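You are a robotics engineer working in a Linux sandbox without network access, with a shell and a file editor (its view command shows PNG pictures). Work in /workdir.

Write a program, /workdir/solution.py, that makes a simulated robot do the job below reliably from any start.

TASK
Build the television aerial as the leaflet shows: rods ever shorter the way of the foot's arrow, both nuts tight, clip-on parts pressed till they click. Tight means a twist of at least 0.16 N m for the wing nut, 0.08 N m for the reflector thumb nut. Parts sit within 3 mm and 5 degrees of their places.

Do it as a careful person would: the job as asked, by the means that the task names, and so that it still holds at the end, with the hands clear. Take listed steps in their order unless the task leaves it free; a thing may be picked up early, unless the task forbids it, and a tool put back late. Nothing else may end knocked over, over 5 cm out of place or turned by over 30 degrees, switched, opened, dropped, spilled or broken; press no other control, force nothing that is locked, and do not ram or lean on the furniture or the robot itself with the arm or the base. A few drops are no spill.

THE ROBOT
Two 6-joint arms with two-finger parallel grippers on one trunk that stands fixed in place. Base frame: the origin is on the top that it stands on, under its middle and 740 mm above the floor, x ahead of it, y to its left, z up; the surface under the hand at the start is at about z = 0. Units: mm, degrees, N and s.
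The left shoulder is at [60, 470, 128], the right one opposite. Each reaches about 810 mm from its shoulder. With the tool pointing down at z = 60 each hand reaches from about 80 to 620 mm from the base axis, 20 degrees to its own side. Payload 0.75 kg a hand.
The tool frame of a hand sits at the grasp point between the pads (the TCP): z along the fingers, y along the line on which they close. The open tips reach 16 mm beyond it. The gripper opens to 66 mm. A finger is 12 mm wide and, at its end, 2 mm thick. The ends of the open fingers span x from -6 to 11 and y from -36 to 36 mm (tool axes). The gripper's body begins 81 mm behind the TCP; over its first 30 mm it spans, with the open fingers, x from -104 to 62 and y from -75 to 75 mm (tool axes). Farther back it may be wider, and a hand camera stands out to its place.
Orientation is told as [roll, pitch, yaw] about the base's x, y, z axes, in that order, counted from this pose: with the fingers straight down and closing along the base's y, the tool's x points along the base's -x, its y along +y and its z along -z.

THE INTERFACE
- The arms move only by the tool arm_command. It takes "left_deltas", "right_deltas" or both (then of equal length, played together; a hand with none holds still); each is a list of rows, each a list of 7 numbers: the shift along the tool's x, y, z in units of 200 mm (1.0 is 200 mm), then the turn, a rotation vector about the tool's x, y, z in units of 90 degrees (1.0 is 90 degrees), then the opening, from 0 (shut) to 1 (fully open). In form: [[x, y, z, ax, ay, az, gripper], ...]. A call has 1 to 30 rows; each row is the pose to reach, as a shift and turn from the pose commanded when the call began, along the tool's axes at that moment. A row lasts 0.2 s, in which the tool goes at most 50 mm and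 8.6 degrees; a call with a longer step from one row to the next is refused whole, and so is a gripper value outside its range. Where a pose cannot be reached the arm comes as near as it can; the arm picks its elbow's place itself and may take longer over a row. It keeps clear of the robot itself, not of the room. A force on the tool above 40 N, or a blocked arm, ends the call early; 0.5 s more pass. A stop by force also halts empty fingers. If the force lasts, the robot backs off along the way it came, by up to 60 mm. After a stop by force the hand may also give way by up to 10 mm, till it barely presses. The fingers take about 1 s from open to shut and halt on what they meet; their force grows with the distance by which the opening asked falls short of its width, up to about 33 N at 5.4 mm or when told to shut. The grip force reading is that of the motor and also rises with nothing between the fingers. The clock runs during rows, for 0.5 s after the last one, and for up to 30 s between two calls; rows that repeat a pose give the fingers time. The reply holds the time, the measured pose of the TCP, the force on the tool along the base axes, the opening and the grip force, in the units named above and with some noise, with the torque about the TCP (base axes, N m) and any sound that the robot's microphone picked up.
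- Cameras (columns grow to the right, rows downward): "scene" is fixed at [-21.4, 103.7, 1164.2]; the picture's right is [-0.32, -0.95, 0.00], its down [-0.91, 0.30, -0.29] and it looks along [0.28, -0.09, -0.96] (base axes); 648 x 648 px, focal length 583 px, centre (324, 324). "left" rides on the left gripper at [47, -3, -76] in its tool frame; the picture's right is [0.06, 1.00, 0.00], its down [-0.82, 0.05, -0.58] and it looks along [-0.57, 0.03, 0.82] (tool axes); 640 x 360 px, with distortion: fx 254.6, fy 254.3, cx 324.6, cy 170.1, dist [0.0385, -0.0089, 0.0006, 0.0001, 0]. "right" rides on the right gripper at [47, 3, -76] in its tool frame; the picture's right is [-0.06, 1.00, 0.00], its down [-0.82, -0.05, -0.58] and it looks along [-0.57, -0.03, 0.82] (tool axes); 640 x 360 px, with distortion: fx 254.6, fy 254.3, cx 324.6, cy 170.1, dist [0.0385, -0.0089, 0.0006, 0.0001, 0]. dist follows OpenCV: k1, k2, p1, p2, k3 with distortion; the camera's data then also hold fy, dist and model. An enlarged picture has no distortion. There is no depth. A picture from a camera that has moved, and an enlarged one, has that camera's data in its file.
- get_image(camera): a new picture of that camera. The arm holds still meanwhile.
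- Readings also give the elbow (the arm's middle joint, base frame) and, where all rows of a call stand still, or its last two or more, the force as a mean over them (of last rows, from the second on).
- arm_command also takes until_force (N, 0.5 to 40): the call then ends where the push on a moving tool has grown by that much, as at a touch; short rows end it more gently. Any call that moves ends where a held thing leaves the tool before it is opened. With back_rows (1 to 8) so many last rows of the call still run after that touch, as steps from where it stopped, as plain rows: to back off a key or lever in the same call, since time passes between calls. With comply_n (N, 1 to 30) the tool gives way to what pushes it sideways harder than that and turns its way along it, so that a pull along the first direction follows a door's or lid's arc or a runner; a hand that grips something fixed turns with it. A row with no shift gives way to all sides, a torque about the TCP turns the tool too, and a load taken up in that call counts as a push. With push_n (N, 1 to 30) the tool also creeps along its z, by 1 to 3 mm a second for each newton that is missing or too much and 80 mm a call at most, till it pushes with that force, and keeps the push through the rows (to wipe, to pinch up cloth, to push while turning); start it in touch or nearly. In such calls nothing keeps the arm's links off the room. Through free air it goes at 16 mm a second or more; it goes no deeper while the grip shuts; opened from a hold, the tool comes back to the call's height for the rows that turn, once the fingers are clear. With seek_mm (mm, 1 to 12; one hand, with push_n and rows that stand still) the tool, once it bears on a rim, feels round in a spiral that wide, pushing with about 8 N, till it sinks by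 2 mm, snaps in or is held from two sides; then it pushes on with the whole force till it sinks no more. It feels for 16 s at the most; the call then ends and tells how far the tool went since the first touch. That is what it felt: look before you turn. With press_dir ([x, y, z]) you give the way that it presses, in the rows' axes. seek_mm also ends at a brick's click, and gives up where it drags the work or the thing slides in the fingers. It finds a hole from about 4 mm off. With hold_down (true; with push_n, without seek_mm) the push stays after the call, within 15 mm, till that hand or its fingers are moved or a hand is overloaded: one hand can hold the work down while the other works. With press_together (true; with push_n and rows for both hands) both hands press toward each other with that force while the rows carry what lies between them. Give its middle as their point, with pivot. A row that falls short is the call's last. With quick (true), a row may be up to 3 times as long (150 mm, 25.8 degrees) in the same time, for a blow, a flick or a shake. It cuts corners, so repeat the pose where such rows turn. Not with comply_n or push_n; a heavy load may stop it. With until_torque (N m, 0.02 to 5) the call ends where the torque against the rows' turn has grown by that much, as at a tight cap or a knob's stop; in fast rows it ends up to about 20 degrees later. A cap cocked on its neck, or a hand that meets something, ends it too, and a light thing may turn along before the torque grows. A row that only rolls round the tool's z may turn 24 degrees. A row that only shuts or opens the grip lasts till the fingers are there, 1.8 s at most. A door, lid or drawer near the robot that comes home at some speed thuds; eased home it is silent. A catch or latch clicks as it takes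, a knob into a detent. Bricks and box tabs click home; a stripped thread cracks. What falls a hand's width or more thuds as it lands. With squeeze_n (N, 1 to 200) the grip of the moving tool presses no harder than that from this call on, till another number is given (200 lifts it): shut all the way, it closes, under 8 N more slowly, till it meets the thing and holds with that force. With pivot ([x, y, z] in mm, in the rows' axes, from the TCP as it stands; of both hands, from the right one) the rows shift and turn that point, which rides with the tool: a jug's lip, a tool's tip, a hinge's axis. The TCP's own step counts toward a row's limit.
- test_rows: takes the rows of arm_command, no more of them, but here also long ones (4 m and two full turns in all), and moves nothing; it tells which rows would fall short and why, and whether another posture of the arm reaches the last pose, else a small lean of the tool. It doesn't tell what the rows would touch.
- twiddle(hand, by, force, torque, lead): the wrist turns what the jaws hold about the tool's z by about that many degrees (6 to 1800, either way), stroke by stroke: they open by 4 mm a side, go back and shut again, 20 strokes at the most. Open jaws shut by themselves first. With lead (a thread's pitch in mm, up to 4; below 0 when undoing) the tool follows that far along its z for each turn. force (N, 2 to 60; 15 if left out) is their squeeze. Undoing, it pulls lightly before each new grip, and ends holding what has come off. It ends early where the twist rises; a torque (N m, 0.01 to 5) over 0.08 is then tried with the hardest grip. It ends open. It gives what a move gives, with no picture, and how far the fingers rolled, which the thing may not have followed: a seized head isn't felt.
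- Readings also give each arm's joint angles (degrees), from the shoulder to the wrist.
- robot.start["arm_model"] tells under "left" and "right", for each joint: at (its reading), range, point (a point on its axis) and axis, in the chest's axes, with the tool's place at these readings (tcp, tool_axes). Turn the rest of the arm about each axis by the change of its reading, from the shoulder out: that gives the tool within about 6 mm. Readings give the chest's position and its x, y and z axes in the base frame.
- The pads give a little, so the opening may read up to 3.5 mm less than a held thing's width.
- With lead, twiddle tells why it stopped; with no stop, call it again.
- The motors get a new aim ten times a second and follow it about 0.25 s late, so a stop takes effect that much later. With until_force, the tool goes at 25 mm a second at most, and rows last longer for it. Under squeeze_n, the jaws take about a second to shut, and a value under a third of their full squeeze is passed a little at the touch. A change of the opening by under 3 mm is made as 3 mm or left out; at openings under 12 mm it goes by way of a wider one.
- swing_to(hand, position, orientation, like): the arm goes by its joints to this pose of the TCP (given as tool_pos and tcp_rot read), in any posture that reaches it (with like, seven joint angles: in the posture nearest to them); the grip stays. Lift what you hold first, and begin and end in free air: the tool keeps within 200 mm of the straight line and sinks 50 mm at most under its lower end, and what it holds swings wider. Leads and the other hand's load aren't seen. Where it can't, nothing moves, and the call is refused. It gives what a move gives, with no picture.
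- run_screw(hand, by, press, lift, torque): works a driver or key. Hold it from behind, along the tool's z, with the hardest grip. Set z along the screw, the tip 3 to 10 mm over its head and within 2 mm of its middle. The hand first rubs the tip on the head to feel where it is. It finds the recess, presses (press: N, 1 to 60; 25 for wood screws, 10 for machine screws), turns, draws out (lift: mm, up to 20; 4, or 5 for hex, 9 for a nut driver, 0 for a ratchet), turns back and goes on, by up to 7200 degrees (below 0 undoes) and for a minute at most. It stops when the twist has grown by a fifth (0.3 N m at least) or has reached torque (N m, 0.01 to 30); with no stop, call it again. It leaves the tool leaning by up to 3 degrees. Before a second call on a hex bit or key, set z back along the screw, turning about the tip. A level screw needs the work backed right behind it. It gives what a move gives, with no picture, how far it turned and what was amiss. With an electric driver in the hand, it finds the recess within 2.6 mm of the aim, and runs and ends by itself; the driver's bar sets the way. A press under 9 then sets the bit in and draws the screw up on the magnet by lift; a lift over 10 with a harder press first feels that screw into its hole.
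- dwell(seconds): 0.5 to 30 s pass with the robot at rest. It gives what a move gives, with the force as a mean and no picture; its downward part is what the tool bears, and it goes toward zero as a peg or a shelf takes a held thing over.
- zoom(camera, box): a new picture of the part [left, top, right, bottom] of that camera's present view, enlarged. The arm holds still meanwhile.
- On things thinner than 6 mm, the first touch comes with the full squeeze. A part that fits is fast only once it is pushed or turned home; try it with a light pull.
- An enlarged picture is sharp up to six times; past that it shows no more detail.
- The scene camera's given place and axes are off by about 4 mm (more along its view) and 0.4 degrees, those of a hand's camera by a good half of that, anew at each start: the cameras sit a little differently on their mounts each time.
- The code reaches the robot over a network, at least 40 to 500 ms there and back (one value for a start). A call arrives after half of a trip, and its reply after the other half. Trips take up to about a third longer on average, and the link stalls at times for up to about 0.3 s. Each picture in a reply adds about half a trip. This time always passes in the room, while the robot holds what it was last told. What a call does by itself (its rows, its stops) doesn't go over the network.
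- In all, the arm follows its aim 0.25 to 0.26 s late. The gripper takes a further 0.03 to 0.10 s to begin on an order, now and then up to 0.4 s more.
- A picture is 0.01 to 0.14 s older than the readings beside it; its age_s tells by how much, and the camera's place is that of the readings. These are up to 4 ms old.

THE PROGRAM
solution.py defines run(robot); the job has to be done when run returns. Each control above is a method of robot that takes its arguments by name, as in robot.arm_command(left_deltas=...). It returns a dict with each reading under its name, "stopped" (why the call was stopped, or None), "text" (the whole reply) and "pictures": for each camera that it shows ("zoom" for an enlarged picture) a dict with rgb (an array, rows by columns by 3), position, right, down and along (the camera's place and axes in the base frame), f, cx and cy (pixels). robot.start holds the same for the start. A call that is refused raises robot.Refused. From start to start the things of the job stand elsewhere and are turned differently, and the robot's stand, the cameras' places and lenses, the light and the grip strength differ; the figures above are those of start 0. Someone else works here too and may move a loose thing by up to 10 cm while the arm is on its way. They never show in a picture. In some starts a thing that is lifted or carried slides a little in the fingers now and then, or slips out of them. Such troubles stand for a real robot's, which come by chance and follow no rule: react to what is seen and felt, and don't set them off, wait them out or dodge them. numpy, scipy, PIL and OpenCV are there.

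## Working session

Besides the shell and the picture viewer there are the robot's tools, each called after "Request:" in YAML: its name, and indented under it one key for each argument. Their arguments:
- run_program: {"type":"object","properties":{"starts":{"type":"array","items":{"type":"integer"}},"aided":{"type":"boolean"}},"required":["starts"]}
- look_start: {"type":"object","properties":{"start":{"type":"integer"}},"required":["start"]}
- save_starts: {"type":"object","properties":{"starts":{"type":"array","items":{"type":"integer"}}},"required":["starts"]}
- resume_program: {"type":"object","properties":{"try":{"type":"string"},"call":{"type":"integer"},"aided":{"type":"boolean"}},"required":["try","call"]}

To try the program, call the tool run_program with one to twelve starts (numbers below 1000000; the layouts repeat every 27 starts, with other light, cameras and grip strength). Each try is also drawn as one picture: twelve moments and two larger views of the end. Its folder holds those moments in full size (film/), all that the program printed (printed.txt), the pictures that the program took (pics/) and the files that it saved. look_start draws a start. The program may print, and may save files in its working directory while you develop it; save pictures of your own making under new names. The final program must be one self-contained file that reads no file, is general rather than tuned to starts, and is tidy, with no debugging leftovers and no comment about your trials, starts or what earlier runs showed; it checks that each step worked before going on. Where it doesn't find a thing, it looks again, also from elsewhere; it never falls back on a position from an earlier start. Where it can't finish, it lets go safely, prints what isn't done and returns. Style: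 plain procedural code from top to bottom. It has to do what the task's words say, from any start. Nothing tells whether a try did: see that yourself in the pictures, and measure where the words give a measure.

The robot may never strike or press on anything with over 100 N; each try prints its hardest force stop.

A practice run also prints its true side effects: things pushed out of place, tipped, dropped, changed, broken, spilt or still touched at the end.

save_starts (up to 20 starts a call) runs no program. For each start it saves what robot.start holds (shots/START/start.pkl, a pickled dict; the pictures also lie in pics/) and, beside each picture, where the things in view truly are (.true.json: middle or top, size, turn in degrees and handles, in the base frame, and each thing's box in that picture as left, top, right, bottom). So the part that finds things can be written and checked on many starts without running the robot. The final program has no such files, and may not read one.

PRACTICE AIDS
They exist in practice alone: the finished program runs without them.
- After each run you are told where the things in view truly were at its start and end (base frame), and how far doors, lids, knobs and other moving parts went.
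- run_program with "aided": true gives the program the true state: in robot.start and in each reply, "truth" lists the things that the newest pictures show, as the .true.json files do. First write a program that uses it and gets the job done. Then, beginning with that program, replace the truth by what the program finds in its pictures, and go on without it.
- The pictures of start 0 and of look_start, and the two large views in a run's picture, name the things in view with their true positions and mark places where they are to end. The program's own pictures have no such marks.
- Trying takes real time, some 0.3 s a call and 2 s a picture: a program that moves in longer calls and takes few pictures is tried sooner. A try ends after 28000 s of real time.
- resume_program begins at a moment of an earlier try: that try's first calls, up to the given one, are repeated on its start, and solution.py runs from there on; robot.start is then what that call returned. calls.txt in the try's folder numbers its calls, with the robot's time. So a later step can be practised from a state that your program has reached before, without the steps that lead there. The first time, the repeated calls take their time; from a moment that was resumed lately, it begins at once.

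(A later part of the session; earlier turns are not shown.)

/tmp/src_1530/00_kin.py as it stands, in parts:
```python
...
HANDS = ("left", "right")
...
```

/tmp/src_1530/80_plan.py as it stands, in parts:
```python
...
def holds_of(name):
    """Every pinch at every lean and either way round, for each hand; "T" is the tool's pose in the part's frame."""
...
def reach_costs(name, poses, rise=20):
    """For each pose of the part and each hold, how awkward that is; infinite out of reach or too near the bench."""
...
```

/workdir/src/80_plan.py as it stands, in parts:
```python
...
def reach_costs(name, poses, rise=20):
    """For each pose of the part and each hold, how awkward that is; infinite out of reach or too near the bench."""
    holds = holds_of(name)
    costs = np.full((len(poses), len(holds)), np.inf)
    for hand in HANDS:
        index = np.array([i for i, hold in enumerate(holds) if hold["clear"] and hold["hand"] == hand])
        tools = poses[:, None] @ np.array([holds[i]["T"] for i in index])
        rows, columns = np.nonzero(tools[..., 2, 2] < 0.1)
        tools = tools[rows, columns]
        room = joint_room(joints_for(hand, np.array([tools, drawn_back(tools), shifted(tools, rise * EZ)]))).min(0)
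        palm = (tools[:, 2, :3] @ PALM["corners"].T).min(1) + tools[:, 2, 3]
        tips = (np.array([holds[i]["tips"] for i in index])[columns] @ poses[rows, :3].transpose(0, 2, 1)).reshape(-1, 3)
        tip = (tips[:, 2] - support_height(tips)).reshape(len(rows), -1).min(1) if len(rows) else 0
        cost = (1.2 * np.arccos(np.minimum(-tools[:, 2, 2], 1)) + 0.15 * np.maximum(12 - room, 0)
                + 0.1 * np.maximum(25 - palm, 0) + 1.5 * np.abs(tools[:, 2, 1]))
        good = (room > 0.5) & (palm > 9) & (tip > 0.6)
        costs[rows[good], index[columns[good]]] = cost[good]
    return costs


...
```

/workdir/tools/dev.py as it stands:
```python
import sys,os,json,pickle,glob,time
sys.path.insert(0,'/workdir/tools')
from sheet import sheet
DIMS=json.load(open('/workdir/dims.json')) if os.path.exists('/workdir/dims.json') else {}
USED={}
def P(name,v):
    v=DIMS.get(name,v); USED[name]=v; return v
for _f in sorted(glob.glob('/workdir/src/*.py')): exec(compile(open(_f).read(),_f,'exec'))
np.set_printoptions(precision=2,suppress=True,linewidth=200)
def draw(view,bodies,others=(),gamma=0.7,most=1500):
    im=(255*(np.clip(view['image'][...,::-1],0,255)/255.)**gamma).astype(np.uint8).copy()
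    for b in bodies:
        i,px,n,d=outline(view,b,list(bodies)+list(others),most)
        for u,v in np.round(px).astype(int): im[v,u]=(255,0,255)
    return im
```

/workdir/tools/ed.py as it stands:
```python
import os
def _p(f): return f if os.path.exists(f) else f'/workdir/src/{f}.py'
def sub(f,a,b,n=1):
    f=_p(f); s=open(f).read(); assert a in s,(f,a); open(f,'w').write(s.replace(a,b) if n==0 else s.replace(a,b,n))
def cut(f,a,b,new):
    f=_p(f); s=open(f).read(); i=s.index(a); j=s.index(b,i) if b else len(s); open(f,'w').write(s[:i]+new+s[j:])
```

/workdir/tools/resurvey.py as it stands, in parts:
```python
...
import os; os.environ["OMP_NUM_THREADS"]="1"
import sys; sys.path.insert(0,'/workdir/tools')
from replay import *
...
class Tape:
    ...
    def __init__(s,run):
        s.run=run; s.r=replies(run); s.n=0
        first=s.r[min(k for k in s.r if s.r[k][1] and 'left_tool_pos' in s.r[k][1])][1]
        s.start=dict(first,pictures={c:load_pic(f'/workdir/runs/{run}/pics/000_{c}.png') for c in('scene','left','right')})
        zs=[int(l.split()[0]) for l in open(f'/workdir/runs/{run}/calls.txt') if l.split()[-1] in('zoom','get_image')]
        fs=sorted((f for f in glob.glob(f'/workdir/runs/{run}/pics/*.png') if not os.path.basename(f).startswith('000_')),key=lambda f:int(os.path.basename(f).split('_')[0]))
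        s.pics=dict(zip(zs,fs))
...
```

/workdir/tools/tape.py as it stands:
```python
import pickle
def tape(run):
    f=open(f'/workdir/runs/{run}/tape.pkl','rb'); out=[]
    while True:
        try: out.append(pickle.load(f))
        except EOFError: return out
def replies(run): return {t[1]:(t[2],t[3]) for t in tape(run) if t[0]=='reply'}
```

```bash
cd /workdir && cat src/60_look.py src/70_find.py
```

```text
# ---------------------------------------------------------------- taking pictures

SCENE = {}   # the fixed camera
POOR_EYES = []   # places from which a hand's camera has not made things out
BENCH = np.array([(x, y, z) for x in (10, 620) for y in (-700, 600) for z in (0, 60)], float)


def zoom(camera, box):
    return RIG["robot"].zoom(camera=camera, box=[round(float(edge), 1) for edge in box])["pictures"]["zoom"]


def scene_view(points=BENCH, scale=3):
    """The fixed camera's view of all the points, pieced together from enlarged pictures."""
    whole, side = SCENE["picture"], 648 // scale
    centre = np.array([whole["cx"], whole["cy"]])
    pixels = project({"f": whole["f"], "centre": centre}, apply(inv(SCENE["T"]), points))
    low, high = np.clip(pixels.min(0), 0, 640).astype(int), np.clip(pixels.max(0) + 1, 8, 648).astype(int)
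    hull, size = cv2.convexHull(pixels.astype(np.float32)), np.maximum(high - low, 8) * scale
    image = np.zeros((size[1], size[0], 3), np.uint8)
    for corner in itertools.product(*(np.minimum(range(a, max(b, a + 1), side), 648 - side) for a, b in zip(low, high))):
        square = np.float32(corner + side * np.array([(0, 0), (1, 0), (1, 1), (0, 1)]))
        if cv2.intersectConvexConvex(hull, square)[0] > 0:
            tile = zoom("scene", [*corner, *square[2]])
            gain = whole["f"] * scale / tile["f"]
            shift = (centre - low) * scale - 0.5 - gain * (np.array([tile["cx"], tile["cy"]]) - 0.5)
            cv2.warpAffine(tile["rgb"], np.c_[gain * np.eye(2), np.round(shift, 2)], tuple(size.tolist()), image,
                           cv2.INTER_NEAREST, cv2.BORDER_TRANSPARENT)
    cx, cy = (centre - low) * scale
    view = make_view({"rgb": image, "f": whole["f"] * scale, "cx": cx, "cy": cy}, SCENE)
    view["blind"] = arm_bodies("left") + arm_bodies("right") + robot_stands()
    return view


def hand_camera(hand):
    arm = ARM[hand]
    return {"T": arm["T"] @ arm["mount"], "hand": hand, "q": arm["q"]}


def hand_view(camera, aim=None, size=None):
    """A hand camera's view of so many mm round the aim, or all that it sees."""
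    box = [0, 0, 640, 360]
    if aim is not None:
        local = apply(inv(camera["T"]), aim)
        flat = local[:2] / max(local[2], 1)
        pixel = np.array([324.6, 170.1]) + 254.5 * flat * (1 + 0.035 * min(flat @ flat, 2))
        half = np.clip(0.5 * size * 254.5 / max(local[2], 1), 30, 180) * np.array([16 / 9, 1])
        pixel = np.clip(pixel, half, np.array([640, 360]) - half)
        box = [*(pixel - half), *(pixel + half)]
    return dict(make_view(zoom(camera["hand"], box), camera), blind=blind_spots(camera))


def blind_spots(camera):
    """What of the robot may hide things from a hand's camera; its own fingers go with the camera."""
    arm = ARM[camera["hand"]]
    fingers = finger_bodies(inv(arm["mount"]), arm["width"], FINGERS_SEEN)
    other = arm_bodies(OTHER[camera["hand"]])
    return ([dict(body, rides=True, halo=1.0) for body in fingers]
            + [dict(body, halo=2.0) for body in other] + robot_stands())


def letdowns(eyes):
    """How often the view from about each of these places has been of no use."""
    return sum((np.linalg.norm(eyes - eye, axis=-1) < 55 for eye in POOR_EYES), np.zeros(eyes.shape[:-1]))


def viewpoints(hand, aim, distances, elevations, points=()):
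    """The reachable tool poses from which the hand's camera sees the aim, and as many of the points as can be."""
    arm, poses = ARM[hand], []
    rays = [inv(arm["mount"] @ pose(R=rot(EX, pitch))) for pitch in ((8, 21) if len(points) else (8,))]
    for distance, elevation, azimuth, ray in itertools.product(distances, elevations, range(0, 360, 20), rays):
        back = rot(EZ, azimuth) @ rot(EY, -elevation) @ EX
        T = frame(aim + distance * back, rot(EZ, azimuth) @ EY, -back)
        poses.append(T @ joint_turn(2, np.arange(0, 360, 30)) @ ray)
    poses = np.concatenate(poses)
    qs = joints_for(hand, poses)
    poses, qs = poses[joint_room(qs) > 3], qs[joint_room(qs) > 3]
    cost = np.abs(qs - arm["q"]) @ [1, 1, 1, 0.5, 0.5, 0.2] + 8 * np.maximum(15 - joint_room(qs), 0) + 1.5 * np.abs(qs[:, 3])
    cost += 250 * letdowns((poses @ arm["mount"])[:, :3, 3])
    if len(points):
        screens = [body for body in standing() + fixtures() if np.linalg.norm(middle(body) - aim) < 120 + body["shape"]["radius"]]
        shares = np.array([seen_share(hand, T, FULL_WIDTH, points, screens) for T in poses])
        good = shares > 0.55 * shares.max(initial=0)
        poses, cost = poses[good], (cost - 700 * shares)[good]
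    return poses[np.argsort(cost)]


def seen_share(hand, T, width, points, screens):
    """Which share of the points the hand's camera would see with the tool at T."""
    camera = T @ ARM[hand]["mount"]
    local = apply(inv(camera), points)
    inside = np.all(np.abs(local[:, :2]) < local[:, 2:] * [1.05, 0.6], 1)
    return np.mean(inside & in_sight(camera[:3, 3], points, finger_bodies(T, width - 3, FINGERS_SEEN) + screens))


def in_sight(eye, points, bodies):
    free = np.ones(len(points), bool)
    for body in bodies:
        free &= ~hidden(points, eye, body, -0.3)
    return free


def go_and_look(hand, aim, distances=(270,), elevations=(70, 55), points=(), margin=30):
    """Takes the hand to where its camera sees the aim from above. Tells whether there is such a place."""
    obstacles, mount = standing() + fixtures(), ARM[hand]["mount"]
    return travel_to_any(hand, (T for T in viewpoints(hand, aim, distances, elevations, points)
                                if T[2, 3] > 15 + 4 * margin and hand_fits(hand, T, FULL_WIDTH, obstacles, margin)
                                and in_sight((T @ mount)[:3, 3], np.array([aim + 30 * EZ]), fixtures()).all()))


# ---------------------------------------------------------------- finding things whose place is not known
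# A colour is a range of log(red / green), log(blue / green) and log brightness, in the light that makes the mat MAT.

MAT = np.array([-0.33, -0.14, 0.0], np.float32)
COLOURS = {"metal": ((-0.15, 0.05), (-0.12, 0.05), (-0.25, 2)), "grey": ((-0.08, 0.02), (-0.04, 0.04), (-0.15, 0.9)),
           "white": ((-0.08, 0.05), (-0.1, 0.03), (0.2, 2)), "black": ((-0.12, 0.05), (-0.06, 0.06), (-3, -0.35)),
           "dark": ((-0.1, 0.05), (-0.05, 0.08), (-3, -0.1)), "red": ((0.6, 2), (-0.25, 0.05), (-0.8, 0.4)),
           "orange": ((0.33, 0.8), (-1.1, -0.43), (-0.5, 0.5)), "yellow": ((-0.03, 0.2), (-2, -0.68), (-0.35, 0.7)),
           "green": ((-1.1, -0.5), (-0.8, -0.35), (-0.7, 0.3)), "blue": ((-0.7, -0.25), (0.38, 0.9), (-0.7, 0.3)),
           "brass": ((-0.15, 0.3), (-1.1, -0.56), (-0.9, 0.8)), "board": ((-0.5, -0.28), (-0.55, -0.3), (-0.8, -0.17)),
           "mat": ((-0.4, -0.26), (-0.18, -0.1), (-0.35, 0.3)), "wood": ((0.05, 0.25), (-0.42, -0.22), (-0.5, 0.4)),
           "mixed": ((-0.5, 0.7), (-1, 0.1), (-2, 0.3))}
LABELS = {colour: i + 1 for i, colour in enumerate(COLOURS)}
LIGHT = {}   # camera -> how it shows the mat

UPRIGHT, UPTURNED, ON_SIDE, ON_END = np.eye(3), rot(EX, 180), rot(EX, 90), rot(EY, 90)
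# For each part, in the order of the search: the colour and the point to look for, and the ways in which it may lie,
# each with the turn about the vertical after which it looks the same again.
LOOKS = {"foot": ("black", (0, 0, 30), [(rot(EZ, yaw), 90) for yaw in (0, 90, 180, 270)]),
         "dipole": ("black", (0, 0, 12), [(UPRIGHT, 180), (UPTURNED, 180), (ON_END, 360)]),
         "reflector": ("black", (-15, 0, 0), [(UPRIGHT, 360), (ON_END.T, 360), (rot(EY, 115), 360)]),
         "lid": ("grey", (0, 0, 0), [(UPRIGHT, 180), (UPTURNED, 180)]),
         "boom": ("metal", (0, 0, -7.5), [(UPRIGHT, 180)]),
         "mast": ("metal", (0, 0, 50), [(ON_SIDE, 360), (UPRIGHT, 180), (rot(EY, 77), 360)]),
         **{colour: (colour, (0, 0, 2), [(UPRIGHT, 180), (ON_END, 360), (rot(EY, 120), 360), (UPTURNED, 180)]) for colour in RODS},
         "balun": ("board", (0, 0, 2), [(UPRIGHT, 180), (rot(EX, 120), 360), (rot(EY, 116), 360)]),
         "clamp": ("metal", (0, 0, 0), [(UPRIGHT, 180), (UPTURNED, 180), (ON_SIDE, 360), (ON_END, 360)]),
         "wing nut": ("metal", (0, 0, 7), [(ON_SIDE, 360), (UPRIGHT, 180), (UPTURNED, 180), (rot(EX, 124), 360)]),
         "thumb nut": ("brass", (0, 0, 8), [(UPRIGHT, 1), (UPTURNED, 1), (ON_SIDE, 360)]),
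         "cap": ("red", (0, 0, 8), [(UPRIGHT, 1), (UPTURNED, 1), (ON_SIDE, 360)])}
PLATES = ("mat", "dark", "wood")   # colours of faces on which things may lie


def tints(image):
    red, green, blue = np.moveaxis(np.log(image + 12), -1, 0)
    return np.stack([red - green, blue - green, np.log(image.mean(-1) + 12)], -1)


def likeness(tint, colour):
    low, high = np.array(COLOURS[colour], np.float32).T
    beyond = np.maximum(np.maximum(low - tint, tint - high), 0) / np.array([0.07, 0.07, 0.18], np.float32)
    return 1 / (1 + np.sum(beyond * beyond, -1)) ** 1.5


def in_front(corners):
    """The corners of what is left of a convex solid when all that is not well in front of the camera is cut off."""
    front, behind = corners[corners[:, 2] >= 20, None], corners[corners[:, 2] < 20]
    cuts = front + (behind - front) * (front[..., 2:] - 20) / (front - behind)[..., 2:]
    return np.vstack([front[:, 0], cuts.reshape(-1, 3)])


def paint(view, bodies, skip=()):
    """A picture of the bodies in which each pixel holds the label of its colour."""
    canvas, back = np.zeros(view["size"][::-1], np.uint8), inv(view["camera"]["T"])
    for body in bodies:
        for solid in sorted(body["shape"]["solids"], key=lambda s: -s["size"]):
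            corners = in_front(apply(back @ body["T"], solid["corners"]))
            if len(corners) and solid["colour"] not in skip:
                hull = cv2.convexHull(np.int32(16 * np.clip(project(view, corners), -3e4, 3e4)))
                cv2.fillConvexPoly(canvas, hull, LABELS[solid["colour"]], shift=4)
    return canvas


def light_of(view):
    """How the view shows the mat; where too little of it is in sight, as that camera last did."""
    name, tint = view["camera"].get("hand", "scene"), tints(view["image"][::5, ::5])
    if "board" in WORLD:
        mat = paint(view, [*WORLD.values(), *blind(view)])[::5, ::5] == LABELS["mat"]
        if mat.sum() > 400:
            LIGHT[name] = np.median(tint[mat], 0)
    green = tint[..., 0] + tint[..., 1]
    return LIGHT.get(name, np.median(tint[green <= np.percentile(green, 20)], 0))


def free_pixels(level, known):
    return level["clear"] & (cv2.dilate(paint(level, known, PLATES), np.ones((3, 3))) == 0)


def level_view(view, low, high, scale, known=()):
    """The view as from the same eye looking straight down, of the bench from low to high at scale pixels a mm."""
    eye, down = view["camera"]["T"][:3, 3], UPTURNED
    out = {"camera": {"T": pose(eye, down)}, "f": scale * (eye[2] - 12), "faint": view["faint"], "scale": scale,
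           "centre": scale * np.array([eye[0] - low[0], high[1] - eye[1]]),
           "size": np.int32(scale * np.subtract(high, low)[:2])}
    lenses = [np.array([[v["f"], 0, v["centre"][0]], [0, v["f"], v["centre"][1]], [0, 0, 1]]) for v in (view, out)]
    warp, size = lenses[1] @ down.T @ view["camera"]["T"][:3, :3] @ np.linalg.inv(lenses[0]), out["size"].tolist()
    if "light" not in view:
        view["light"] = light_of(view)
        view["clear"] = cv2.erode(np.uint8((paint(view, blind(view)) == 0) & view["image"].any(2)), np.ones((9, 9)))
    out["image"] = cv2.warpPerspective(view["image"], warp, size, borderMode=cv2.BORDER_REPLICATE)
    out["clear"] = cv2.warpPerspective(view["clear"], warp, size) > 0
    out["free"] = free_pixels(out, known)
    out["tint"] = tints(out["image"]) - view["light"] + MAT
    coarse = cv2.resize(np.uint8(np.clip(128 + 80 * out["tint"], 0, 255)), None, fx=0.33 / scale, fy=0.33 / scale)
    ground = (np.float32(cv2.resize(cv2.medianBlur(coarse, 27), size)) - 128) / 80
    out["odd"] = np.minimum(np.linalg.norm((out["tint"] - ground) * np.float32([5, 5, 3]), axis=2), 1)
    return out


def support_height(points):
    """The height of the bench, a board or the foot's plate under each of the points."""
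    height = np.zeros(len(points))
    for name in ("board", "tray", "foot"):
        if name in WORLD:
            plate = WORLD[name]["shape"]["solids"][0]["corners"].max(0)
            inside = np.all(np.abs(apply(inv(WORLD[name]["T"]), points)[:, :2]) < plate[:2], 1)
            height[inside] = WORLD[name]["T"][2, 3] + plate[2]
    return height


def laid_down(T, shape, eye, reach=np.inf):
    """The pose moved along the line of sight till the shape, or so much of it round its middle, rests on what is under it."""
    points = apply(T, shape["probes"][np.linalg.norm(shape["probes"] - shape["centre"], axis=1) < reach])
    ray = eye - apply(T, shape["centre"])
    ground = support_height(points)
    rise = np.max(ground - points[:, 2]) if np.mean(ground > ground.min()) > 0.25 else ground.min() - points[:, 2].min()
    return shifted(T, ray / ray[2] * rise)


def slide(level, shape, T, reach, near=None):
    """Slides the shape over the level view by up to reach mm; gives the best score and pose.

    With near (a pixel), only what lies round that counts."""
    body, reach = body_at(T, shape), int(reach * level["scale"])
    if ("maps", id(shape)) not in level:
        wanted = {solid["colour"] for solid in shape["solids"]}
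        colours = [np.where(level["free"], likeness(level["tint"], c), np.float32(0.25)) if c in wanted else None for c in COLOURS]
        level["maps", id(shape)] = np.where(level["free"], edge_maps(level, 1), np.float32(0.25)), colours
    edges, colours = level["maps", id(shape)]
    _, pixels, normals, _ = outline(level, body, most=150 if near is None else 500, border=-reach)
    labels = paint(dict(level, f=level["f"] / 2, centre=level["centre"] / 2, size=level["size"] // 2), [body])
    inside = cv2.findNonZero(labels)
    inside = np.zeros((0, 2), int) if inside is None else inside.reshape(-1, 2)
    if near is not None:
        keep = np.flatnonzero(np.linalg.norm(pixels - near, axis=1) < 36 * level["scale"])
        pixels, normals = pixels[keep[::1 + len(keep) // 70]], normals[keep[::1 + len(keep) // 70]]
        inside = inside[np.linalg.norm(2 * inside - near, axis=1) < 36 * level["scale"]]
    if len(pixels) < 8 or not len(inside):
        return 0, T
    found = labels[inside[:, 1], inside[:, 0]]
    groups = [inside[found == label] for label in np.unique(found)]
    inside = np.vstack([g[np.linspace(0, len(g) - 1, 6 + 30 * len(g) // len(inside)).astype(int)] for g in groups])
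    scores = (0.6 * slide_scores(edges, directions(normals), pixels, reach, level["size"])
              + 0.4 * slide_scores(colours, labels[inside[:, 1], inside[:, 0]] - 1, 2 * inside, reach, level["size"]))
    v, u = np.unravel_index(np.argmax(scores), scores.shape)
    mm = (level["camera"]["T"][2, 3] - middle(body)[2]) / level["f"]
    return scores[v, u], shifted(T, mm * np.array([u - reach, reach - v, 0]))


def best_slide(level, shape, poses, reach, near=None):
    return max((slide(level, shape, T, reach, near) for T in poses), key=lambda result: result[0])


def turns_about(T, point, angles):
    return [pose(point, rot(EZ, angle)) @ pose(-point) @ T for angle in angles]


def whole_boom(level, T):
    """From a pose that lies somewhere along the boom, the one that has both ends right."""
    for _ in range(2):
        T = best_slide(level, SHAPES["boom"], [T @ pose(EX * x) for x in range(-200, 201, 20)], 11)[1]
        score, T = best_slide(level, SHAPES["boom"], turns_about(T, T[:3, 3], np.arange(-3, 4) * 0.4), 4)
    return score, T


def guesses(view, name, spot, known, reach=10):
    """The likeliest poses, with scores, of the part whose marked point shows near this spot of the bench."""
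    _, anchor, rests = LOOKS[name]
    shape, eye = SHAPES[name], view["camera"]["T"][:3, 3]
    large, half = shape["radius"] > 40, (2 if name == "boom" else 1.2) * shape["radius"] + reach + 35
    level = level_view(view, spot - half, spot + half, 1.0 if large else 1.5, known)
    near, found = project(level, apply(inv(level["camera"]["T"]), spot)) if large else None, []
    for rest, period in rests:
        starts = turns_about(pose(spot - rest @ anchor, rest), spot, range(0, period, 15))
        tries = [slide(level, shape, laid_down(T, shape, eye), reach, near) for T in starts]
        scores = np.array([score for score, _ in tries])
        peaks = np.flatnonzero((scores >= np.roll(scores, 1)) & (scores >= np.roll(scores, -1)) & (scores > 0.36))
        for score, T in (tries[i] for i in peaks[np.argsort(-scores[peaks])][:2]):
            for step in (4, 1.3) if large else (5,):
                score, T = best_slide(level, shape, turns_about(T, apply(T, anchor), np.arange(-2, 3) * step), 5)
            found.append((score, T))
    if name == "boom" and found:
        return [whole_boom(level, max(found, key=lambda f: f[0])[1])]
    if name == "mast":
        found = [best_slide(level, shape, [T @ pose(EZ * z) for z in (-30, -15, 0, 15, 30)], 8) if T[2, 2] < 0.5 else (score, T)
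                 for score, T in found + [(0, T @ pose(EZ * 100, UPTURNED)) for _, T in found]]
    return found


def seeds(level, name, count):
    """The spots of the bench that stand out most in the colour and size of the part, and by how much."""
    colour, scale = LOOKS[name][0], level["scale"]
    size = np.linalg.norm(np.ptp(np.vstack([s["corners"] for s in SHAPES[name]["solids"] if s["colour"] == colour]), axis=0))
    like = cv2.GaussianBlur(likeness(level["tint"], colour) * level["odd"] * level["free"], (0, 0), 2 * scale)
    _, patches, boxes, centres = cv2.connectedComponentsWithStats(np.uint8(like > 0.25))
    fitting = np.exp(-0.4 * np.abs(np.log(np.hypot(boxes[:, 2], boxes[:, 3]) / (scale * size)))) * (np.arange(len(boxes)) > 0)
    strength = cv2.GaussianBlur(like, (0, 0), 4.5 * scale) * np.float32(fitting)[patches]
    rows, columns = np.nonzero(patches)
    strength[rows, columns] *= 1 - 0.3 * np.tanh(np.hypot(*((columns, rows) - centres[patches[rows, columns]].T)) / (scale * size))
    strength[paint(level, [WORLD[n] for n in ("tray", "foot") if n in WORLD and n != name]) > 0] *= 0.4
    out = []
    while len(out) < count and strength.max() > 0.05:
        v, u = np.unravel_index(np.argmax(strength), strength.shape)
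        out.append((strength[v, u], level["camera"]["T"][:3, 3] * [1, 1, 0] + [*((u, v) - level["centre"]) * [1, -1] / scale, 12]))
        strength[patches == patches[v, u]] *= 0.6
        cv2.circle(strength, (int(u), int(v)), int(22 * scale), 0, -1)
    return out


def rest_tie(body):
    """A loose part lies on what is under it, about as flat as it does now; at a board's edge that is less sure."""
    up, points = np.abs(body["T"][2, :3]), apply(body["T"], body["shape"]["probes"])
    edge = np.ptp(support_height(points + 4 * np.sign(points - middle(body)))) > 1
    return tie(None, body, 6 - (2 if edge else 5) * up ** 8, 12 if edge else 4 + 6 * up)


def best_views(views, body, known):
    """The views, one a camera and three at most, that show the body best."""
    if len(views) == 1:
        return views
    worth, chosen = [], {}
    for view in views:
        local = apply(inv(view["camera"]["T"]), middle(body))
        off = np.abs(project(view, local) - view["size"] / 2) - view["size"] / 2
        near = local[2] > 20 and off.max() * local[2] < body["shape"]["radius"] * view["f"]
        points = apply(body["T"], body["shape"]["probes"][::1 + len(body["shape"]["probes"]) // 40])
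        pixels = project(view, apply(inv(view["camera"]["T"]), points))
        inside = points[np.all((pixels > 0) & (pixels < view["size"]), 1) & near]
        shown = in_sight(view["camera"]["T"][:3, 3], inside, [*known, *blind(view)]).sum() if len(inside) else 0
        worth.append(shown / len(points) * min(view["f"] / np.linalg.norm(local), 3))
    for i in np.argsort(worth)[::-1]:
        if worth[i] > 0.5 * max(worth):
            chosen.setdefault(id(views[i]["camera"]), views[i])
    return list(chosen.values())[:3]


def best_twin(views, body, known):
    """The boom either way round, on any face and slid along itself: the pose whose ends, pegs and stud the views bear out."""
    shape, slides, options = body["shape"], np.arange(-30, 30.1, 0.5), []
    for yaw, roll in itertools.product((0, 180), (0, 90, 180, 270)):
        T, evidence = body["T"] @ pose(-7.5 * EZ, rot(EZ, yaw) @ rot(EX, roll)) @ pose(7.5 * EZ), np.zeros(len(slides))
        for view in views:
            index, _, normals, _ = outline(view, body_at(T, shape), known, 4000, border=-40)
            across = np.abs(shape["along"][index, 0]) < 0.7
            pixels = project(view, apply(inv(view["camera"]["T"]) @ T, shape["points"][index[across]] + slides[:, None, None] * EX))
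            sides = [np.clip(np.round(pixels + s * normals[across]), 0, view["size"] - 1).astype(int) for s in (-1.5, 1.5)]
            a, b = (view["image"][side[..., 1], side[..., 0]] for side in sides)
            contrast = np.linalg.norm(a - b, axis=2) / (1.5 * (a + b).mean(2) + 90)
            strength = contrast ** 2 / (contrast ** 2 + (2 * view["faint"]) ** 2)
            evidence += (strength * np.all((pixels > 2) & (pixels < view["size"] - 3), 2)).sum(1)
        options.append((evidence.max() - np.median(evidence), T @ pose(slides[np.argmax(evidence)] * EX)))
    return max(options, key=lambda option: option[0])[1]


def colour_score(view, name, body, known):
    """How well the colours in and round the body's outline agree with it, and which share of it is in sight."""
    low = middle(body) - 1.3 * body["shape"]["radius"] - 35
    level = level_view(view, low, 2 * middle(body) - low, 1.0 if body["shape"]["radius"] > 40 else 1.5, known)
    labels, own = paint(level, [body]), LOOKS[name][0]
    likes = {colour: likeness(level["tint"][where], colour) for colour, label in LABELS.items()
             if (where := (labels == label) & level["free"]).any()}
    if own not in likes:
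        return 0.0, 0.0
    ring = (cv2.dilate(labels, np.ones((11, 11))) > 0) & (cv2.dilate(labels, np.ones((5, 5))) == 0) & level["free"]
    spill = np.sum(likeness(level["tint"][ring], own) * level["odd"][ring]) / (1 + ring.sum())
    return (likes[own].mean() + np.concatenate([*likes.values()]).mean()) / 2 - spill, level["free"][labels > 0].mean()


def wrong_end(view, body):
    """Whether the end of the cap that faces the camera is the other one, as told by the dark of its bore."""
    T = inv(view["camera"]["T"]) @ body["T"]
    facing = unit(T[:3, 3]) @ T[:3, 2]
    rings = [apply(T, circle((0, 0, 0 if facing > 0 else 17), EZ, diameter, 12)) for diameter in (5, 13)]
    pixels = [np.clip(project(view, ring), 0, view["size"] - 1).astype(int) for ring in rings]
    inner, outer = (view["image"][at[:, 1], at[:, 0]].mean() for at in pixels)
    return abs(facing) > 0.5 and (inner < 0.85 * outer) != (facing > 0)


def judge(views, name, T, known):
    """The part fitted to the views from this pose on, with how well its edges and colours agree with them."""
    body, eye = body_at(T, SHAPES[name], edges=0.0, colour=0.0, shown=0.0, seen=0, support=0.0), views[0]["camera"]["T"][:3, 3]
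    body["T"] = laid_down(T, body["shape"], eye)
    views = best_views(views, body, known)
    if not views:
        return body
    fit(views, [body], [body], [rest_tie(body)], known, search=5 * (len(views) > 1), rounds=(9, 6))
    if name == "boom":
        body["T"] = best_twin(views, body, known)
    _, matches = fit(views, [body], [body], [rest_tie(body)], known, rounds=(4, 3), most=1500)
    if len(views) == 1:
        body["T"] = laid_down(body["T"], body["shape"], eye)
    if body["seen"] > 25:
        colours, shares = np.array([colour_score(view, name, body, known) for view in views]).T
        body.update(edges=min(np.concatenate([m["weight"] for m in matches]).mean(), body["support"] + 0.05), shown=shares.max(),
                    colour=np.average(colours, weights=shares + 1e-6))
        body["edges"] -= 0.15 * (name == "cap" and wrong_end(views[0], body))
    return body


def recognise(views, name, spots, known, reach=10, also=()):
    """The best fit of the part near any of the spots, each of which goes with a view; or None."""
    found = sorted((g for view, spot in spots for g in guesses(view, name, spot, known, reach)), key=lambda g: -g[0])
    poses = [*also] + [T for score, T in found[:6] if score > max(0.4, found[0][0] - 0.15)]
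    bodies = [judge(views, name, T, known) for T in poses]
    if name == "reflector" and bodies:   # its post and bars look the same with the channel on the other side
        bodies.append(judge(views, name, max(bodies, key=lambda body: body["edges"])["T"] @ pose(-68 * EX, rot(EZ, 180)), known))
    for body in bodies:
        rivals = max(b["seen"] for b in bodies if np.linalg.norm(middle(b) - middle(body)) < 20 + 0.5 * b["shape"]["radius"])
        body["score"] = body["edges"] + 0.5 * body["colour"]
        body["rank"] = body["score"] + 0.2 * body["shown"] - 0.6 * (body["edges"] - 0.3) * (1 - body["seen"] / max(rivals, 1))
    return max(bodies, key=lambda body: body["rank"], default=None)


def find_fixtures(view):
    """Finds the kit's board, the tray of leads and the leaflet, and corrects the fixed camera's pose by the board."""
    level = level_view(view, (-150, -1150), (850, 900), 0.4)
    T = best_slide(level, SHAPES["board"], [pose((340, 0, 0), rot(EZ, yaw)) for yaw in range(-100, -79, 2)], 330)[1]
    given, results = SCENE["T"], []
    for along in range(-168, 169, 8):   # its long edges do not tell where its ends are
        SCENE["T"], board = given, body_at(T @ pose(along * EX), SHAPES["board"])
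        fit([view], [board], [board, SCENE], [tie(None, SCENE, 5, 0.5), tie(None, board, (9, 9, 0.01), (0.01, 0.01, 2))],
            rounds=(14, 8, 4, 3), most=600)
        results.append((board["support"] - 0.03 * np.tanh(abs(along) / 8), board, SCENE["T"]))
    _, board, SCENE["T"] = max(results, key=lambda result: result[0])
    WORLD["board"] = board
    if board["matched"] < 0.4:
        raise Trouble("the kit's board is not in sight")
    del view["light"]
    whole = dict(make_view(SCENE["picture"], SCENE), blind=RIG["arms at start"])
    level = level_view(whole, (-150, -1150), (1250, 900), 0.4)
    for name, places in (("tray", [(584, 0, 0)]), ("leaflet", [(x, 185, 0) for x in range(-160, 161, 40)])):
        T = best_slide(level, SHAPES[name], [board["T"] @ pose(place) for place in places], 30)[1]
        body = WORLD[name] = body_at(T, SHAPES[name])
        fit([view, whole], [body], [body], [tie(None, body, (20, 20, 0.01), (0.01, 0.01, 3))], search=15)
```

```bash
cd /workdir && cat > /tmp/p.py <<'E'
import sys; sys.path.insert(0,'tools')
from ed import *
sub('80_plan','''    holds = holds_of(name)
    costs = np.full((len(poses), len(holds)), np.inf)
    for hand in HANDS:
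''','''    if len(poses) > 24:
        return np.vstack([reach_costs(name, poses[i:i + 24], rise) for i in range(0, len(poses), 24)])
    holds = holds_of(name)
    costs = np.full((len(poses), len(holds)), np.inf)
    for hand in HANDS:
''')
E
python /tmp/p.py && python /tmp/mem.py; grep -o "P('[a-z_0-9]*'" src/* | wc -l; cat tools/build.py
```

```text
libs rss 89 peak 89
import rss 110 peak 110
survey rss 340 peak 340
cleared rss 168 peak 340
('wing nut', True) 3.652120351791382
plan rss 207 peak 207
clamp (324, 1152) 1.1 rss 207 peak 207
thumb nut (216, 2016) 1.4 rss 208 peak 208
cap (216, 2016) 1.4 rss 209 peak 209
balun (108, 1728) 0.7 rss 209 peak 209
red (324, 1008) 0.7 rss 210 peak 210
lid (324, 864) 0.9 rss 210 peak 210
boom (108, 432) 0.3 rss 210 peak 210
mast (324, 576) 0.6 rss 210 peak 210
144
"""build.py [extra.py ...]: concatenates src/*.py (dims baked in) and the extra files into solution.py"""
import sys,glob,re,json
D=json.load(open('/workdir/dims.json'))
def bake(m):
    v=round(float(D.get(m.group(1),m.group(2))),1); return str(int(v)) if v==int(v) else str(v)
s=''.join(open(f).read() for f in sorted(glob.glob('/workdir/src/*.py'))+sys.argv[1:])
s=re.sub(r"P\('(\w+)', *(-?[\d.]+)\)",bake,s)
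compile(s,'solution.py','exec'); open('/workdir/solution.py','w').write(s); print(len(s.splitlines()),'lines')
```

```bash
cd /workdir && cat tools/stats.py | head -60; python tools/stats.py 050 2>&1 | cut -c1-260 | head -60
```

```text
import sys,re,glob,collections
S=collections.defaultdict(list)
for f in sorted(sum((glob.glob(f'/workdir/runs/{r}_*/log.txt') for r in sys.argv[1:]),[])):
    step=None; on=False
    for l in open(f):
        if '> do_step' in l: step=re.search(r'do_step (.*) \d',l).group(1); step='rod' if step in('red','orange','yellow','green','blue','white') else step
        if '> lower_into_place' in l: on=True; n=0; continue
        if on and 'observe' in l: n+=1
        if on and re.search(r'\] [<>] ',l): on=False; S[step].append(n)
for k,v in S.items(): print(k,sorted(collections.Counter(v).items()))
mast [(2, 7), (3, 4), (12, 1)]
boom [(2, 12)]
clamp [(2, 9), (3, 2), (8, 1)]
wing nut [(2, 10), (8, 1)]
reflector [(2, 9), (3, 1), (10, 1)]
thumb nut [(2, 9), (3, 2)]
dipole [(2, 8), (3, 2), (4, 1)]
balun [(2, 4), (3, 4), (4, 1), (5, 1), (7, 1)]
lid [(2, 9), (3, 2)]
cap [(2, 7), (3, 4)]
rod [(2, 59), (3, 7)]
```

```bash
cd /workdir && cat tools/lg.sh; W=230 X=zzz tools/lg.sh 050_start43 560 790 | tail -70
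```

```text
#!/bin/bash
# lg.sh run from [to]: compact log
awk -v a=${2:-0} -v b=${3:-999999} '{ if (match($0,/^\[[0-9]+\]/)) n=substr($0,2,RLENGTH-2)+0; if (n>=a && n<=b) print }' /workdir/runs/$1/log.txt | grep -v "${X:-test_rows}" | grep -v "! [a-z_]* {.stops so far" | sed -E 's/(board|leaflet|tray):[0-9.x]+ //g; s/ +/ /g' | cut -c1-${W:-170}
[564] > let_go left 24
[570] observe Q0.77 left d[ 0.09 -0.31 0.26]/0.1 right d[ 0.11 -0.34 0.17]/0.1 foot:0.84x855 boom:0.77x1348 clamp:0.89x232 reflector:0.91x1550 mast:0.66x228 wing nut:0.87x182 moved [ 0.38 -0.49 -0.06]/0.2
[570] observe Q0.77 left d[ 0.04 -0.02 -0. ]/0.0 right d[ 0.04 -0.03 0. ]/0.0 foot:0.84x855 boom:0.77x1347 clamp:0.89x232 reflector:0.91x1550 mast:0.71x226 wing nut:0.87x182 moved [ 0.03 -0.02 -0. ]/0.0
[570] SEAT reflector False [ 0.21 0.27 -0.15] [-0.21 -0.13 0.03] 0.91
[570] checkpoint reflector
[570] > do_step thumb nut 0
[571] > inspect thumb nut
[576] observe Q0.95 right d[ 1.34 0.71 -2.52]/0.4 thumb nut:0.95x328 moved [ 0.98 -0.72 -1.23]/3.3
[576] recognise thumb nut {'score': 1.21, 'support': 0.92, 'colour': 0.87, 'shown': 1.0} off [2.1 5.5]
[576] observe Q0.95 right d[0.05 0.01 0.01]/0.0 thumb nut:0.95x328 moved [0.04 0.22 0.18]/1.0
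[576] < inspect True
[577] ! test_rows {'right hand would fall short': "row 12 (row 12: the arm would meet the robot's body; shor
[578] ! test_rows {'right hand would fall short': "row 12 (row 12: the arm would meet the robot's body; shor
[579] > plan thumb nut True
[582] < plan leg(right w16.1/28 at [ 188. -404. 8.] lean 10 up 1.0 out 40 q13 -> right w16.1/28 at [200. 0. 8.] lean 10 up 1.0 out 40 q26 last False)
[582] > pick_up thumb nut right w16.1/28 at [ 188. -404. 8.] lean 10 up 1.0 out 40 q13
[586] observe Q0.90 right d[-0.07 0.7 -0.39]/0.2 thumb nut:0.90x240 moved [-0.83 0.26 -0. ]/1.2
[588] settle 1 calls, miss [-0.62 -0.46 -0.87] 0.2 bias [ 0.03 -0.08 0.06 0.07 -0.04 -0.06] F [-1. -0.6 -1.4]
[589] settle 1 calls, miss [-1.03 -1.17 -0.07] 0.3 bias [ 0.03 -0.08 0.06 0.07 -0.04 -0.06] F [ 2.2 0. -1. ]
[593] observe Q1.00 right d[ 0.24 -0.34 0.72]/0.2 thumb nut:1.00x166 
[593] grip [ 1.46 -0.1 -0.21] [-0.12 1.24 0.08] width 14.4
[593] > put_down right right w16.1/28 at [200. 0. 8.] lean 10 up 1.0 out 40 q26
[596] > let_go right 28.1
[598] > inspect thumb nut
[599] ! test_rows {'left hand would fall short': 'row 7, 8, 9, 10, 11, 12 (row 7: the arm would meet the oth
[607] observe Q0.94 left d[-0.67 0.5 -2.05]/0.4 thumb nut:0.94x320 moved [0.19 0.41 0.16]/4.2
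[607] recognise thumb nut {'score': 1.21, 'support': 0.93, 'colour': 0.88, 'shown': 1.0} off [0.2 7.5]
[607] observe Q0.96 left d[-0. 0.03 0.01]/0.0 thumb nut:0.96x328 moved [-0.03 0.2 0.15]/1.0
[607] < inspect True
[608] > plan thumb nut True
[609] < plan leg(left w16.1/28 at [200. 0. 8.] lean 10 up 1.0 out 40 q39 -> left w16.1/28 at [367. 198. 136.] lean 10 up 1.0 out 1 q34 last True)
[609] > pick_up thumb nut left w16.1/28 at [200. 0. 8.] lean 10 up 1.0 out 40 q39
[613] observe Q0.95 left d[-0.71 -0.06 -1.01]/0.4 thumb nut:0.95x320 moved [ 0.12 -0.49 0.2 ]/2.6
[615] settle 1 calls, miss [ 0.55 1.32 -0.9 ] 0.1 bias [ 0.01 -0.04 0.09 0. -0.03 -0. ] F [-0.5 4.8 -0.9]
[616] settle 1 calls, miss [-0.29 0.12 1.09] 0.2 bias [ 0.01 -0.04 0.09 0. -0.03 -0. ] F [ 0.2 -0.8 -0.9]
[620] observe Q1.00 left d[ 0.38 0.23 -0.31]/0.1 thumb nut:1.00x180 
[620] grip [-0.65 0.09 -0.89] [0.36 0.08 0.02] width 14.4
[628] > lower_into_place left -150 4.85
[632] observe Q0.82 left d[-0.46 -1.55 -1.09]/0.4 right d[ 2.27 -0.79 0.24]/0.2 foot:0.99x276 boom:0.75x748 thumb nut:0.95x278 reflector:0.88x1189 
[632] grip [-0.69 0.08 -0.88] [ 0.32 -0.28 0.48] width 14.4
[633] settle 1 calls, miss [ 0.48 -0. 0.33] 0.0 bias [-0. -0.05 0.13 0.02 -0.04 -0.01] F [-1.2 1.5 -1.6]
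[634] offset thumb nut [-1.01 -0.12 4.04] [-0.13 0.52 -0.03]
[638] observe Q0.80 left d[0.47 0.42 0.11]/0.3 right d[1.06 0.08 0.84]/0.2 foot:1.00x268 boom:0.74x590 thumb nut:0.97x202 reflector:0.82x1059 
[638] grip [-1.49 0.1 -0.98] [-0.44 -0.42 0.6 ] width 14.1
[638] offset thumb nut [-0.07 -0.06 4.12] [ 0.48 0.29 -0.01]
[638] offset thumb nut [-0.07 -0.06 4.12] [ 0.48 0.29 -0.01]
[638] > let_go left 28.1
[644] observe Q0.83 left d[-1.43 -0.61 -0.09]/0.5 right d[-0.93 -0.43 -0.03]/0.1 foot:1.00x270 boom:0.77x581 thumb nut:0.85x692 reflector:0.88x1669 moved [-1.21 -0.56 0.45]/1.2
[644] observe Q0.84 left d[-0.13 -0.14 0.02]/0.0 right d[-0.1 -0.13 0.01]/0.0 foot:1.00x270 boom:0.78x581 thumb nut:0.86x684 reflector:0.88x1670 moved [-0.11 -0.11 0.02]/2.0
[644] SEAT thumb nut False [-0.05 -0.01 4.19] [-0.38 -0.14 0. ] 0.86
[644] > turn_nut thumb nut 2309.48 80 80 12 inf
[644] > reach_part thumb nut 80
[657] observe Q0.86 left d[0.79 0.86 0.34]/0.3 right d[ 1.03 0.07 -0.59]/0.2 foot:0.87x485 boom:0.81x744 clamp:1.00x26 thumb nut:0.90x590 reflector:0.90x1639 mast:0.71x111 
[658] settle 1 calls, miss [-0.33 -0.23 -0.21] 0.2 bias [-0.01 -0.05 0.09 0.05 -0.03 -0.05] F [ 1. -0.9 0.7]
[658] < reach_part left
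[695] ! arm_command {'stopped': 'stopped in row 1 (left hand): the force on the tool passed its limit at 40 N (the readings are from after the stop); the commanded pose is now the measured one', 'stops so far': '1, the hardest at 
[695] < turn_nut TROUBLE the left arm was stopped: stopped in row 1 (left hand): the force on the tool passed its limit at 40 N (the readings are from after the stop); the commanded pose is now the measured one
[695] < do_step TROUBLE the left arm was stopped: stopped in row 1 (left hand): the force on the tool passed its limit at 40 N (the readings are from after the stop); the commanded pose is now the measured one
[695] FAILED thumb nut the left arm was stopped: stopped in row 1 (left hand): the force on the tool passed its limit at 40 N (the readings are from after the stop); the commanded pose is now the measured one
[695] checkpoint fail1
[695] twist 0.06 0.10 0.08 0.08 0.10 0.07 0.06 0.06 0.05 pad [367.8 199.9 143.3]
[695] > let_go left 26.7
[697] > do_step thumb nut 1
[697] > take_stock
[711] AERIAL moved [2.7 0.4] 0.27
[711] > turn_nut thumb nut 1589.48 80 80 12 inf
[711] > reach_part thumb nut 80
[722] observe Q0.83 left d[-0.22 -0.44 -0.6 ]/0.3 right d[ 1.06 0.31 -0.24]/0.1 foot:0.96x181 boom:0.74x778 thumb nut:0.89x664 reflector:0.83x1641 wing nut:0.94x56 
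[724] settle 2 calls, miss [-0.34 -0.16 -1.18] 0.2 bias [ 0. -0.07 0.14 0.07 -0.09 -0.02] F [ 2.2 -1.7 0.5]
[724] < reach_part left
```

```bash
cd /workdir && cat > /tmp/t.py <<'E'
import sys; sys.path.insert(0,'/workdir/tools')
from replay import *
r=replies('050_start43')
for n in range(657,697):
    name,d=r[n]
    if d and 'left_tool_pos' in d: print(n,name,d['clock'],d['left_tool_pos'],d['left_tcp_rot'],'F',d['left_wrist_force'],'T',d['left_ft_torque'],d['left_grip_width'],d['left_gripper_force'])
E
python /tmp/t.py; W=230 X=zzz tools/lg.sh 050_start43 724 830 | head -40
```

```text
658 arm_command 1271.5 [367.2, 195.9, 158.1] [14.0, 8.9, -57.9] F [1.0, -0.9, 0.7] T [0.05, 0.04, 0.02] 23.0 0.1
659 arm_command 1273.2 [368.2, 196.7, 158.3] [14.2, 8.8, -57.6] F [3.1, -1.5, -0.3] T [0.05, 0.11, 0.0] 16.6 8.9
660 arm_command 1275.3 [362.5, 197.3, 156.1] [-7.5, 14.0, -138.8] F [-1.9, 1.0, 0.7] T [-0.15, 0.13, 0.08] 15.4 9.8
661 arm_command 1276.7 [363.0, 197.1, 156.5] [-7.5, 14.4, -139.4] F [-1.3, 0.5, -1.4] T [0.02, 0.06, 0.03] 23.4 0.0
662 arm_command 1278.7 [366.7, 196.2, 157.1] [13.9, 9.1, -58.2] F [-0.2, -0.2, -0.8] T [0.13, -0.02, 0.02] 23.4 0.1
663 arm_command 1280.5 [368.1, 197.6, 157.3] [14.1, 9.0, -57.7] F [0.1, 1.1, -0.4] T [0.01, 0.05, -0.01] 16.6 9.9
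664 arm_command 1282.7 [361.9, 196.7, 155.7] [-7.4, 13.8, -138.8] F [-0.2, -0.2, -0.3] T [-0.09, 0.05, 0.11] 14.7 9.4
665 arm_command 1284.0 [363.0, 196.8, 155.9] [-7.4, 14.4, -139.2] F [0.8, -1.6, 0.4] T [0.03, 0.08, 0.07] 22.7 0.0
666 arm_command 1286.0 [366.2, 197.5, 156.9] [14.0, 9.3, -58.0] F [-2.1, 0.8, -0.9] T [0.01, 0.09, 0.0] 22.7 0.1
667 arm_command 1287.7 [367.7, 198.4, 157.5] [14.2, 9.2, -57.5] F [-1.6, 2.6, -0.6] T [0.0, 0.08, 0.03] 16.3 9.9
668 arm_command 1289.8 [363.4, 198.2, 155.7] [-7.4, 13.9, -138.6] F [-0.9, 2.3, -0.1] T [-0.23, -0.06, 0.04] 15.4 9.9
669 arm_command 1291.2 [363.4, 196.8, 156.0] [-7.4, 14.5, -139.4] F [0.4, -0.3, 0.3] T [0.03, 0.09, 0.02] 23.4 0.1
670 arm_command 1293.1 [366.3, 196.9, 157.0] [13.8, 9.2, -58.0] F [-0.1, 0.1, -0.1] T [0.01, 0.12, 0.05] 23.4 0.1
671 arm_command 1294.8 [367.8, 198.2, 157.4] [14.0, 9.2, -57.7] F [-0.9, 0.2, 0.6] T [0.02, 0.01, -0.02] 16.6 9.9
672 arm_command 1297.0 [362.7, 197.5, 156.0] [-7.5, 13.9, -138.9] F [-3.3, 3.4, -1.1] T [-0.22, -0.01, 0.06] 14.7 10.3
673 arm_command 1298.7 [362.8, 197.7, 155.9] [-7.5, 14.0, -138.9] F [0.1, -0.8, 0.9] T [-0.02, 0.03, 0.02] 22.7 0.1
674 arm_command 1300.7 [366.7, 197.3, 156.8] [13.9, 9.3, -58.1] F [-2.3, 2.2, -1.6] T [-0.04, 0.06, 0.0] 22.7 0.1
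675 arm_command 1302.2 [368.3, 197.4, 158.5] [14.1, 9.0, -57.7] F [0.2, 0.8, 0.3] T [0.06, 0.1, 0.05] 16.6 10.3
676 arm_command 1304.3 [362.7, 197.5, 156.2] [-7.4, 14.0, -138.8] F [-2.4, 3.0, -0.3] T [-0.2, 0.05, 0.09] 15.7 9.4
677 arm_command 1305.5 [363.8, 197.0, 156.7] [-7.4, 14.4, -139.6] F [-0.3, 1.2, -1.1] T [0.02, -0.03, -0.01] 22.7 0.1
678 arm_command 1307.5 [366.4, 196.3, 157.1] [13.8, 9.1, -58.2] F [-1.5, -0.1, -0.6] T [0.09, 0.09, 0.08] 22.7 0.1
679 arm_command 1309.0 [368.0, 197.8, 157.7] [14.0, 9.0, -57.6] F [0.3, 0.7, 0.0] T [0.01, 0.05, -0.03] 16.6 10.2
680 arm_command 1311.4 [362.4, 197.0, 156.6] [-7.5, 13.9, -139.1] F [-3.1, 2.4, -0.5] T [-0.14, 0.06, 0.07] 14.7 10.6
681 arm_command 1312.7 [363.3, 197.2, 156.9] [-7.5, 14.4, -139.3] F [-0.2, 1.1, -0.8] T [-0.02, 0.08, 0.02] 22.7 0.1
682 arm_command 1314.6 [367.2, 196.5, 157.4] [13.9, 9.0, -58.0] F [-0.8, 2.2, -1.2] T [-0.05, -0.11, -0.03] 22.7 0.1
683 arm_command 1316.2 [368.4, 197.4, 157.7] [14.1, 8.9, -57.7] F [1.8, -1.7, 0.0] T [0.05, 0.13, -0.02] 16.6 9.5
684 arm_command 1318.3 [362.9, 197.5, 155.9] [-7.4, 13.9, -138.9] F [-1.5, 2.5, 0.0] T [-0.15, 0.01, 0.05] 15.4 10.0
685 arm_command 1319.6 [363.3, 197.3, 156.3] [-7.5, 14.3, -139.4] F [0.0, 0.6, -1.1] T [0.0, 0.03, 0.01] 22.4 0.0
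686 arm_command 1321.6 [367.4, 196.3, 156.7] [13.9, 8.9, -58.0] F [-0.6, -0.1, -1.2] T [0.05, -0.05, -0.01] 22.4 0.0
687 arm_command 1323.2 [368.6, 197.1, 157.0] [14.1, 8.8, -57.8] F [2.2, -1.1, -0.1] T [0.08, 0.09, 0.03] 16.6 9.8
688 arm_command 1325.3 [362.4, 196.9, 156.1] [-7.4, 13.9, -138.7] F [-3.1, 4.8, -1.2] T [-0.22, -0.06, 0.02] 14.7 10.5
689 arm_command 1327.1 [362.5, 197.1, 156.0] [-7.4, 13.9, -138.7] F [2.0, -0.9, 0.5] T [-0.01, 0.07, 0.04] 22.7 0.0
690 arm_command 1329.0 [367.1, 197.7, 157.0] [14.0, 9.2, -57.8] F [-1.2, 0.8, -1.3] T [-0.07, 0.01, 0.03] 22.7 0.0
691 arm_command 1330.8 [367.7, 198.2, 157.3] [14.2, 9.1, -57.5] F [2.5, 0.1, -0.4] T [0.06, 0.1, 0.05] 16.6 9.6
692 arm_command 1332.9 [363.7, 197.9, 155.1] [-7.4, 14.1, -138.8] F [-1.2, 2.3, 0.0] T [-0.22, -0.03, 0.02] 15.4 10.1
693 arm_command 1334.3 [363.4, 196.8, 155.5] [-7.3, 14.5, -139.5] F [1.7, -1.3, -0.6] T [0.03, 0.07, 0.03] 23.4 0.1
694 arm_command 1336.3 [365.9, 196.9, 156.5] [13.8, 9.3, -58.4] F [-0.6, 0.6, 0.7] T [0.07, 0.09, 0.01] 23.4 0.2
695 arm_command 1337.1 [367.4, 197.5, 158.5] [14.2, 8.8, -57.8] F [-0.4, 0.0, -0.3] T [0.02, -0.09, -0.01] 22.7 2.0
696 arm_command 1338.3 [366.7, 197.9, 158.5] [14.1, 9.0, -57.7] F [0.4, 0.2, 0.8] T [0.01, 0.07, 0.01] 26.6 0.1
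[724] settle 2 calls, miss [-0.34 -0.16 -1.18] 0.2 bias [ 0. -0.07 0.14 0.07 -0.09 -0.02] F [ 2.2 -1.7 0.5]
[724] < reach_part left
[796] twist -0.00 0.04 0.05 0.07 0.04 0.05 0.06 0.06 0.05 0.10 0.10 0.08 0.04 0.06 0.09 0.10 0.07 0.09 pad [369.4 198.7 144.1] 15.4
[802] twist 0.06 0.11 pad [368.5 199.5 144.3]
[802] > let_go left 23
[804] < turn_nut 0.1
[808] observe Q0.76 left d[ 0.45 -0.46 0.21]/0.3 right d[-0.32 0.39 0.3 ]/0.1 foot:0.78x345 boom:0.74x826 thumb nut:0.78x636 reflector:0.84x1822 wing nut:0.98x53 moved [ 0.28 -0.03 -0.4 ]/1.4
[808] observe Q0.77 left d[-0.05 -0.07 0.04]/0.0 right d[-0.06 -0.07 0.03]/0.0 foot:0.81x345 boom:0.74x826 thumb nut:0.79x636 reflector:0.84x1822 wing nut:0.98x53 moved [-0.01 -0.08 0.03]/1.0
[808] SEAT thumb nut False [-0.1 0.05 -0.22] [-0.18 -0.31 0. ] 0.79
[808] > turn_nut thumb nut 360 32 16 200 0.2
[808] > reach_part thumb nut 32
[820] observe Q0.83 left d[-1.12 0.05 0.16]/0.2 right d[2.02 0.25 1.25]/0.6 foot:0.84x695 boom:0.83x747 clamp:0.87x88 thumb nut:0.81x678 reflector:0.90x1443 mast:0.59x25 wing nut:0.87x35 
[821] settle 1 calls, miss [ 0.08 0.45 -1.15] 0.1 bias [-0. -0.04 0.1 0.07 -0.04 -0.01] F [ 1. -0.8 -0.1]
[821] < reach_part left
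```

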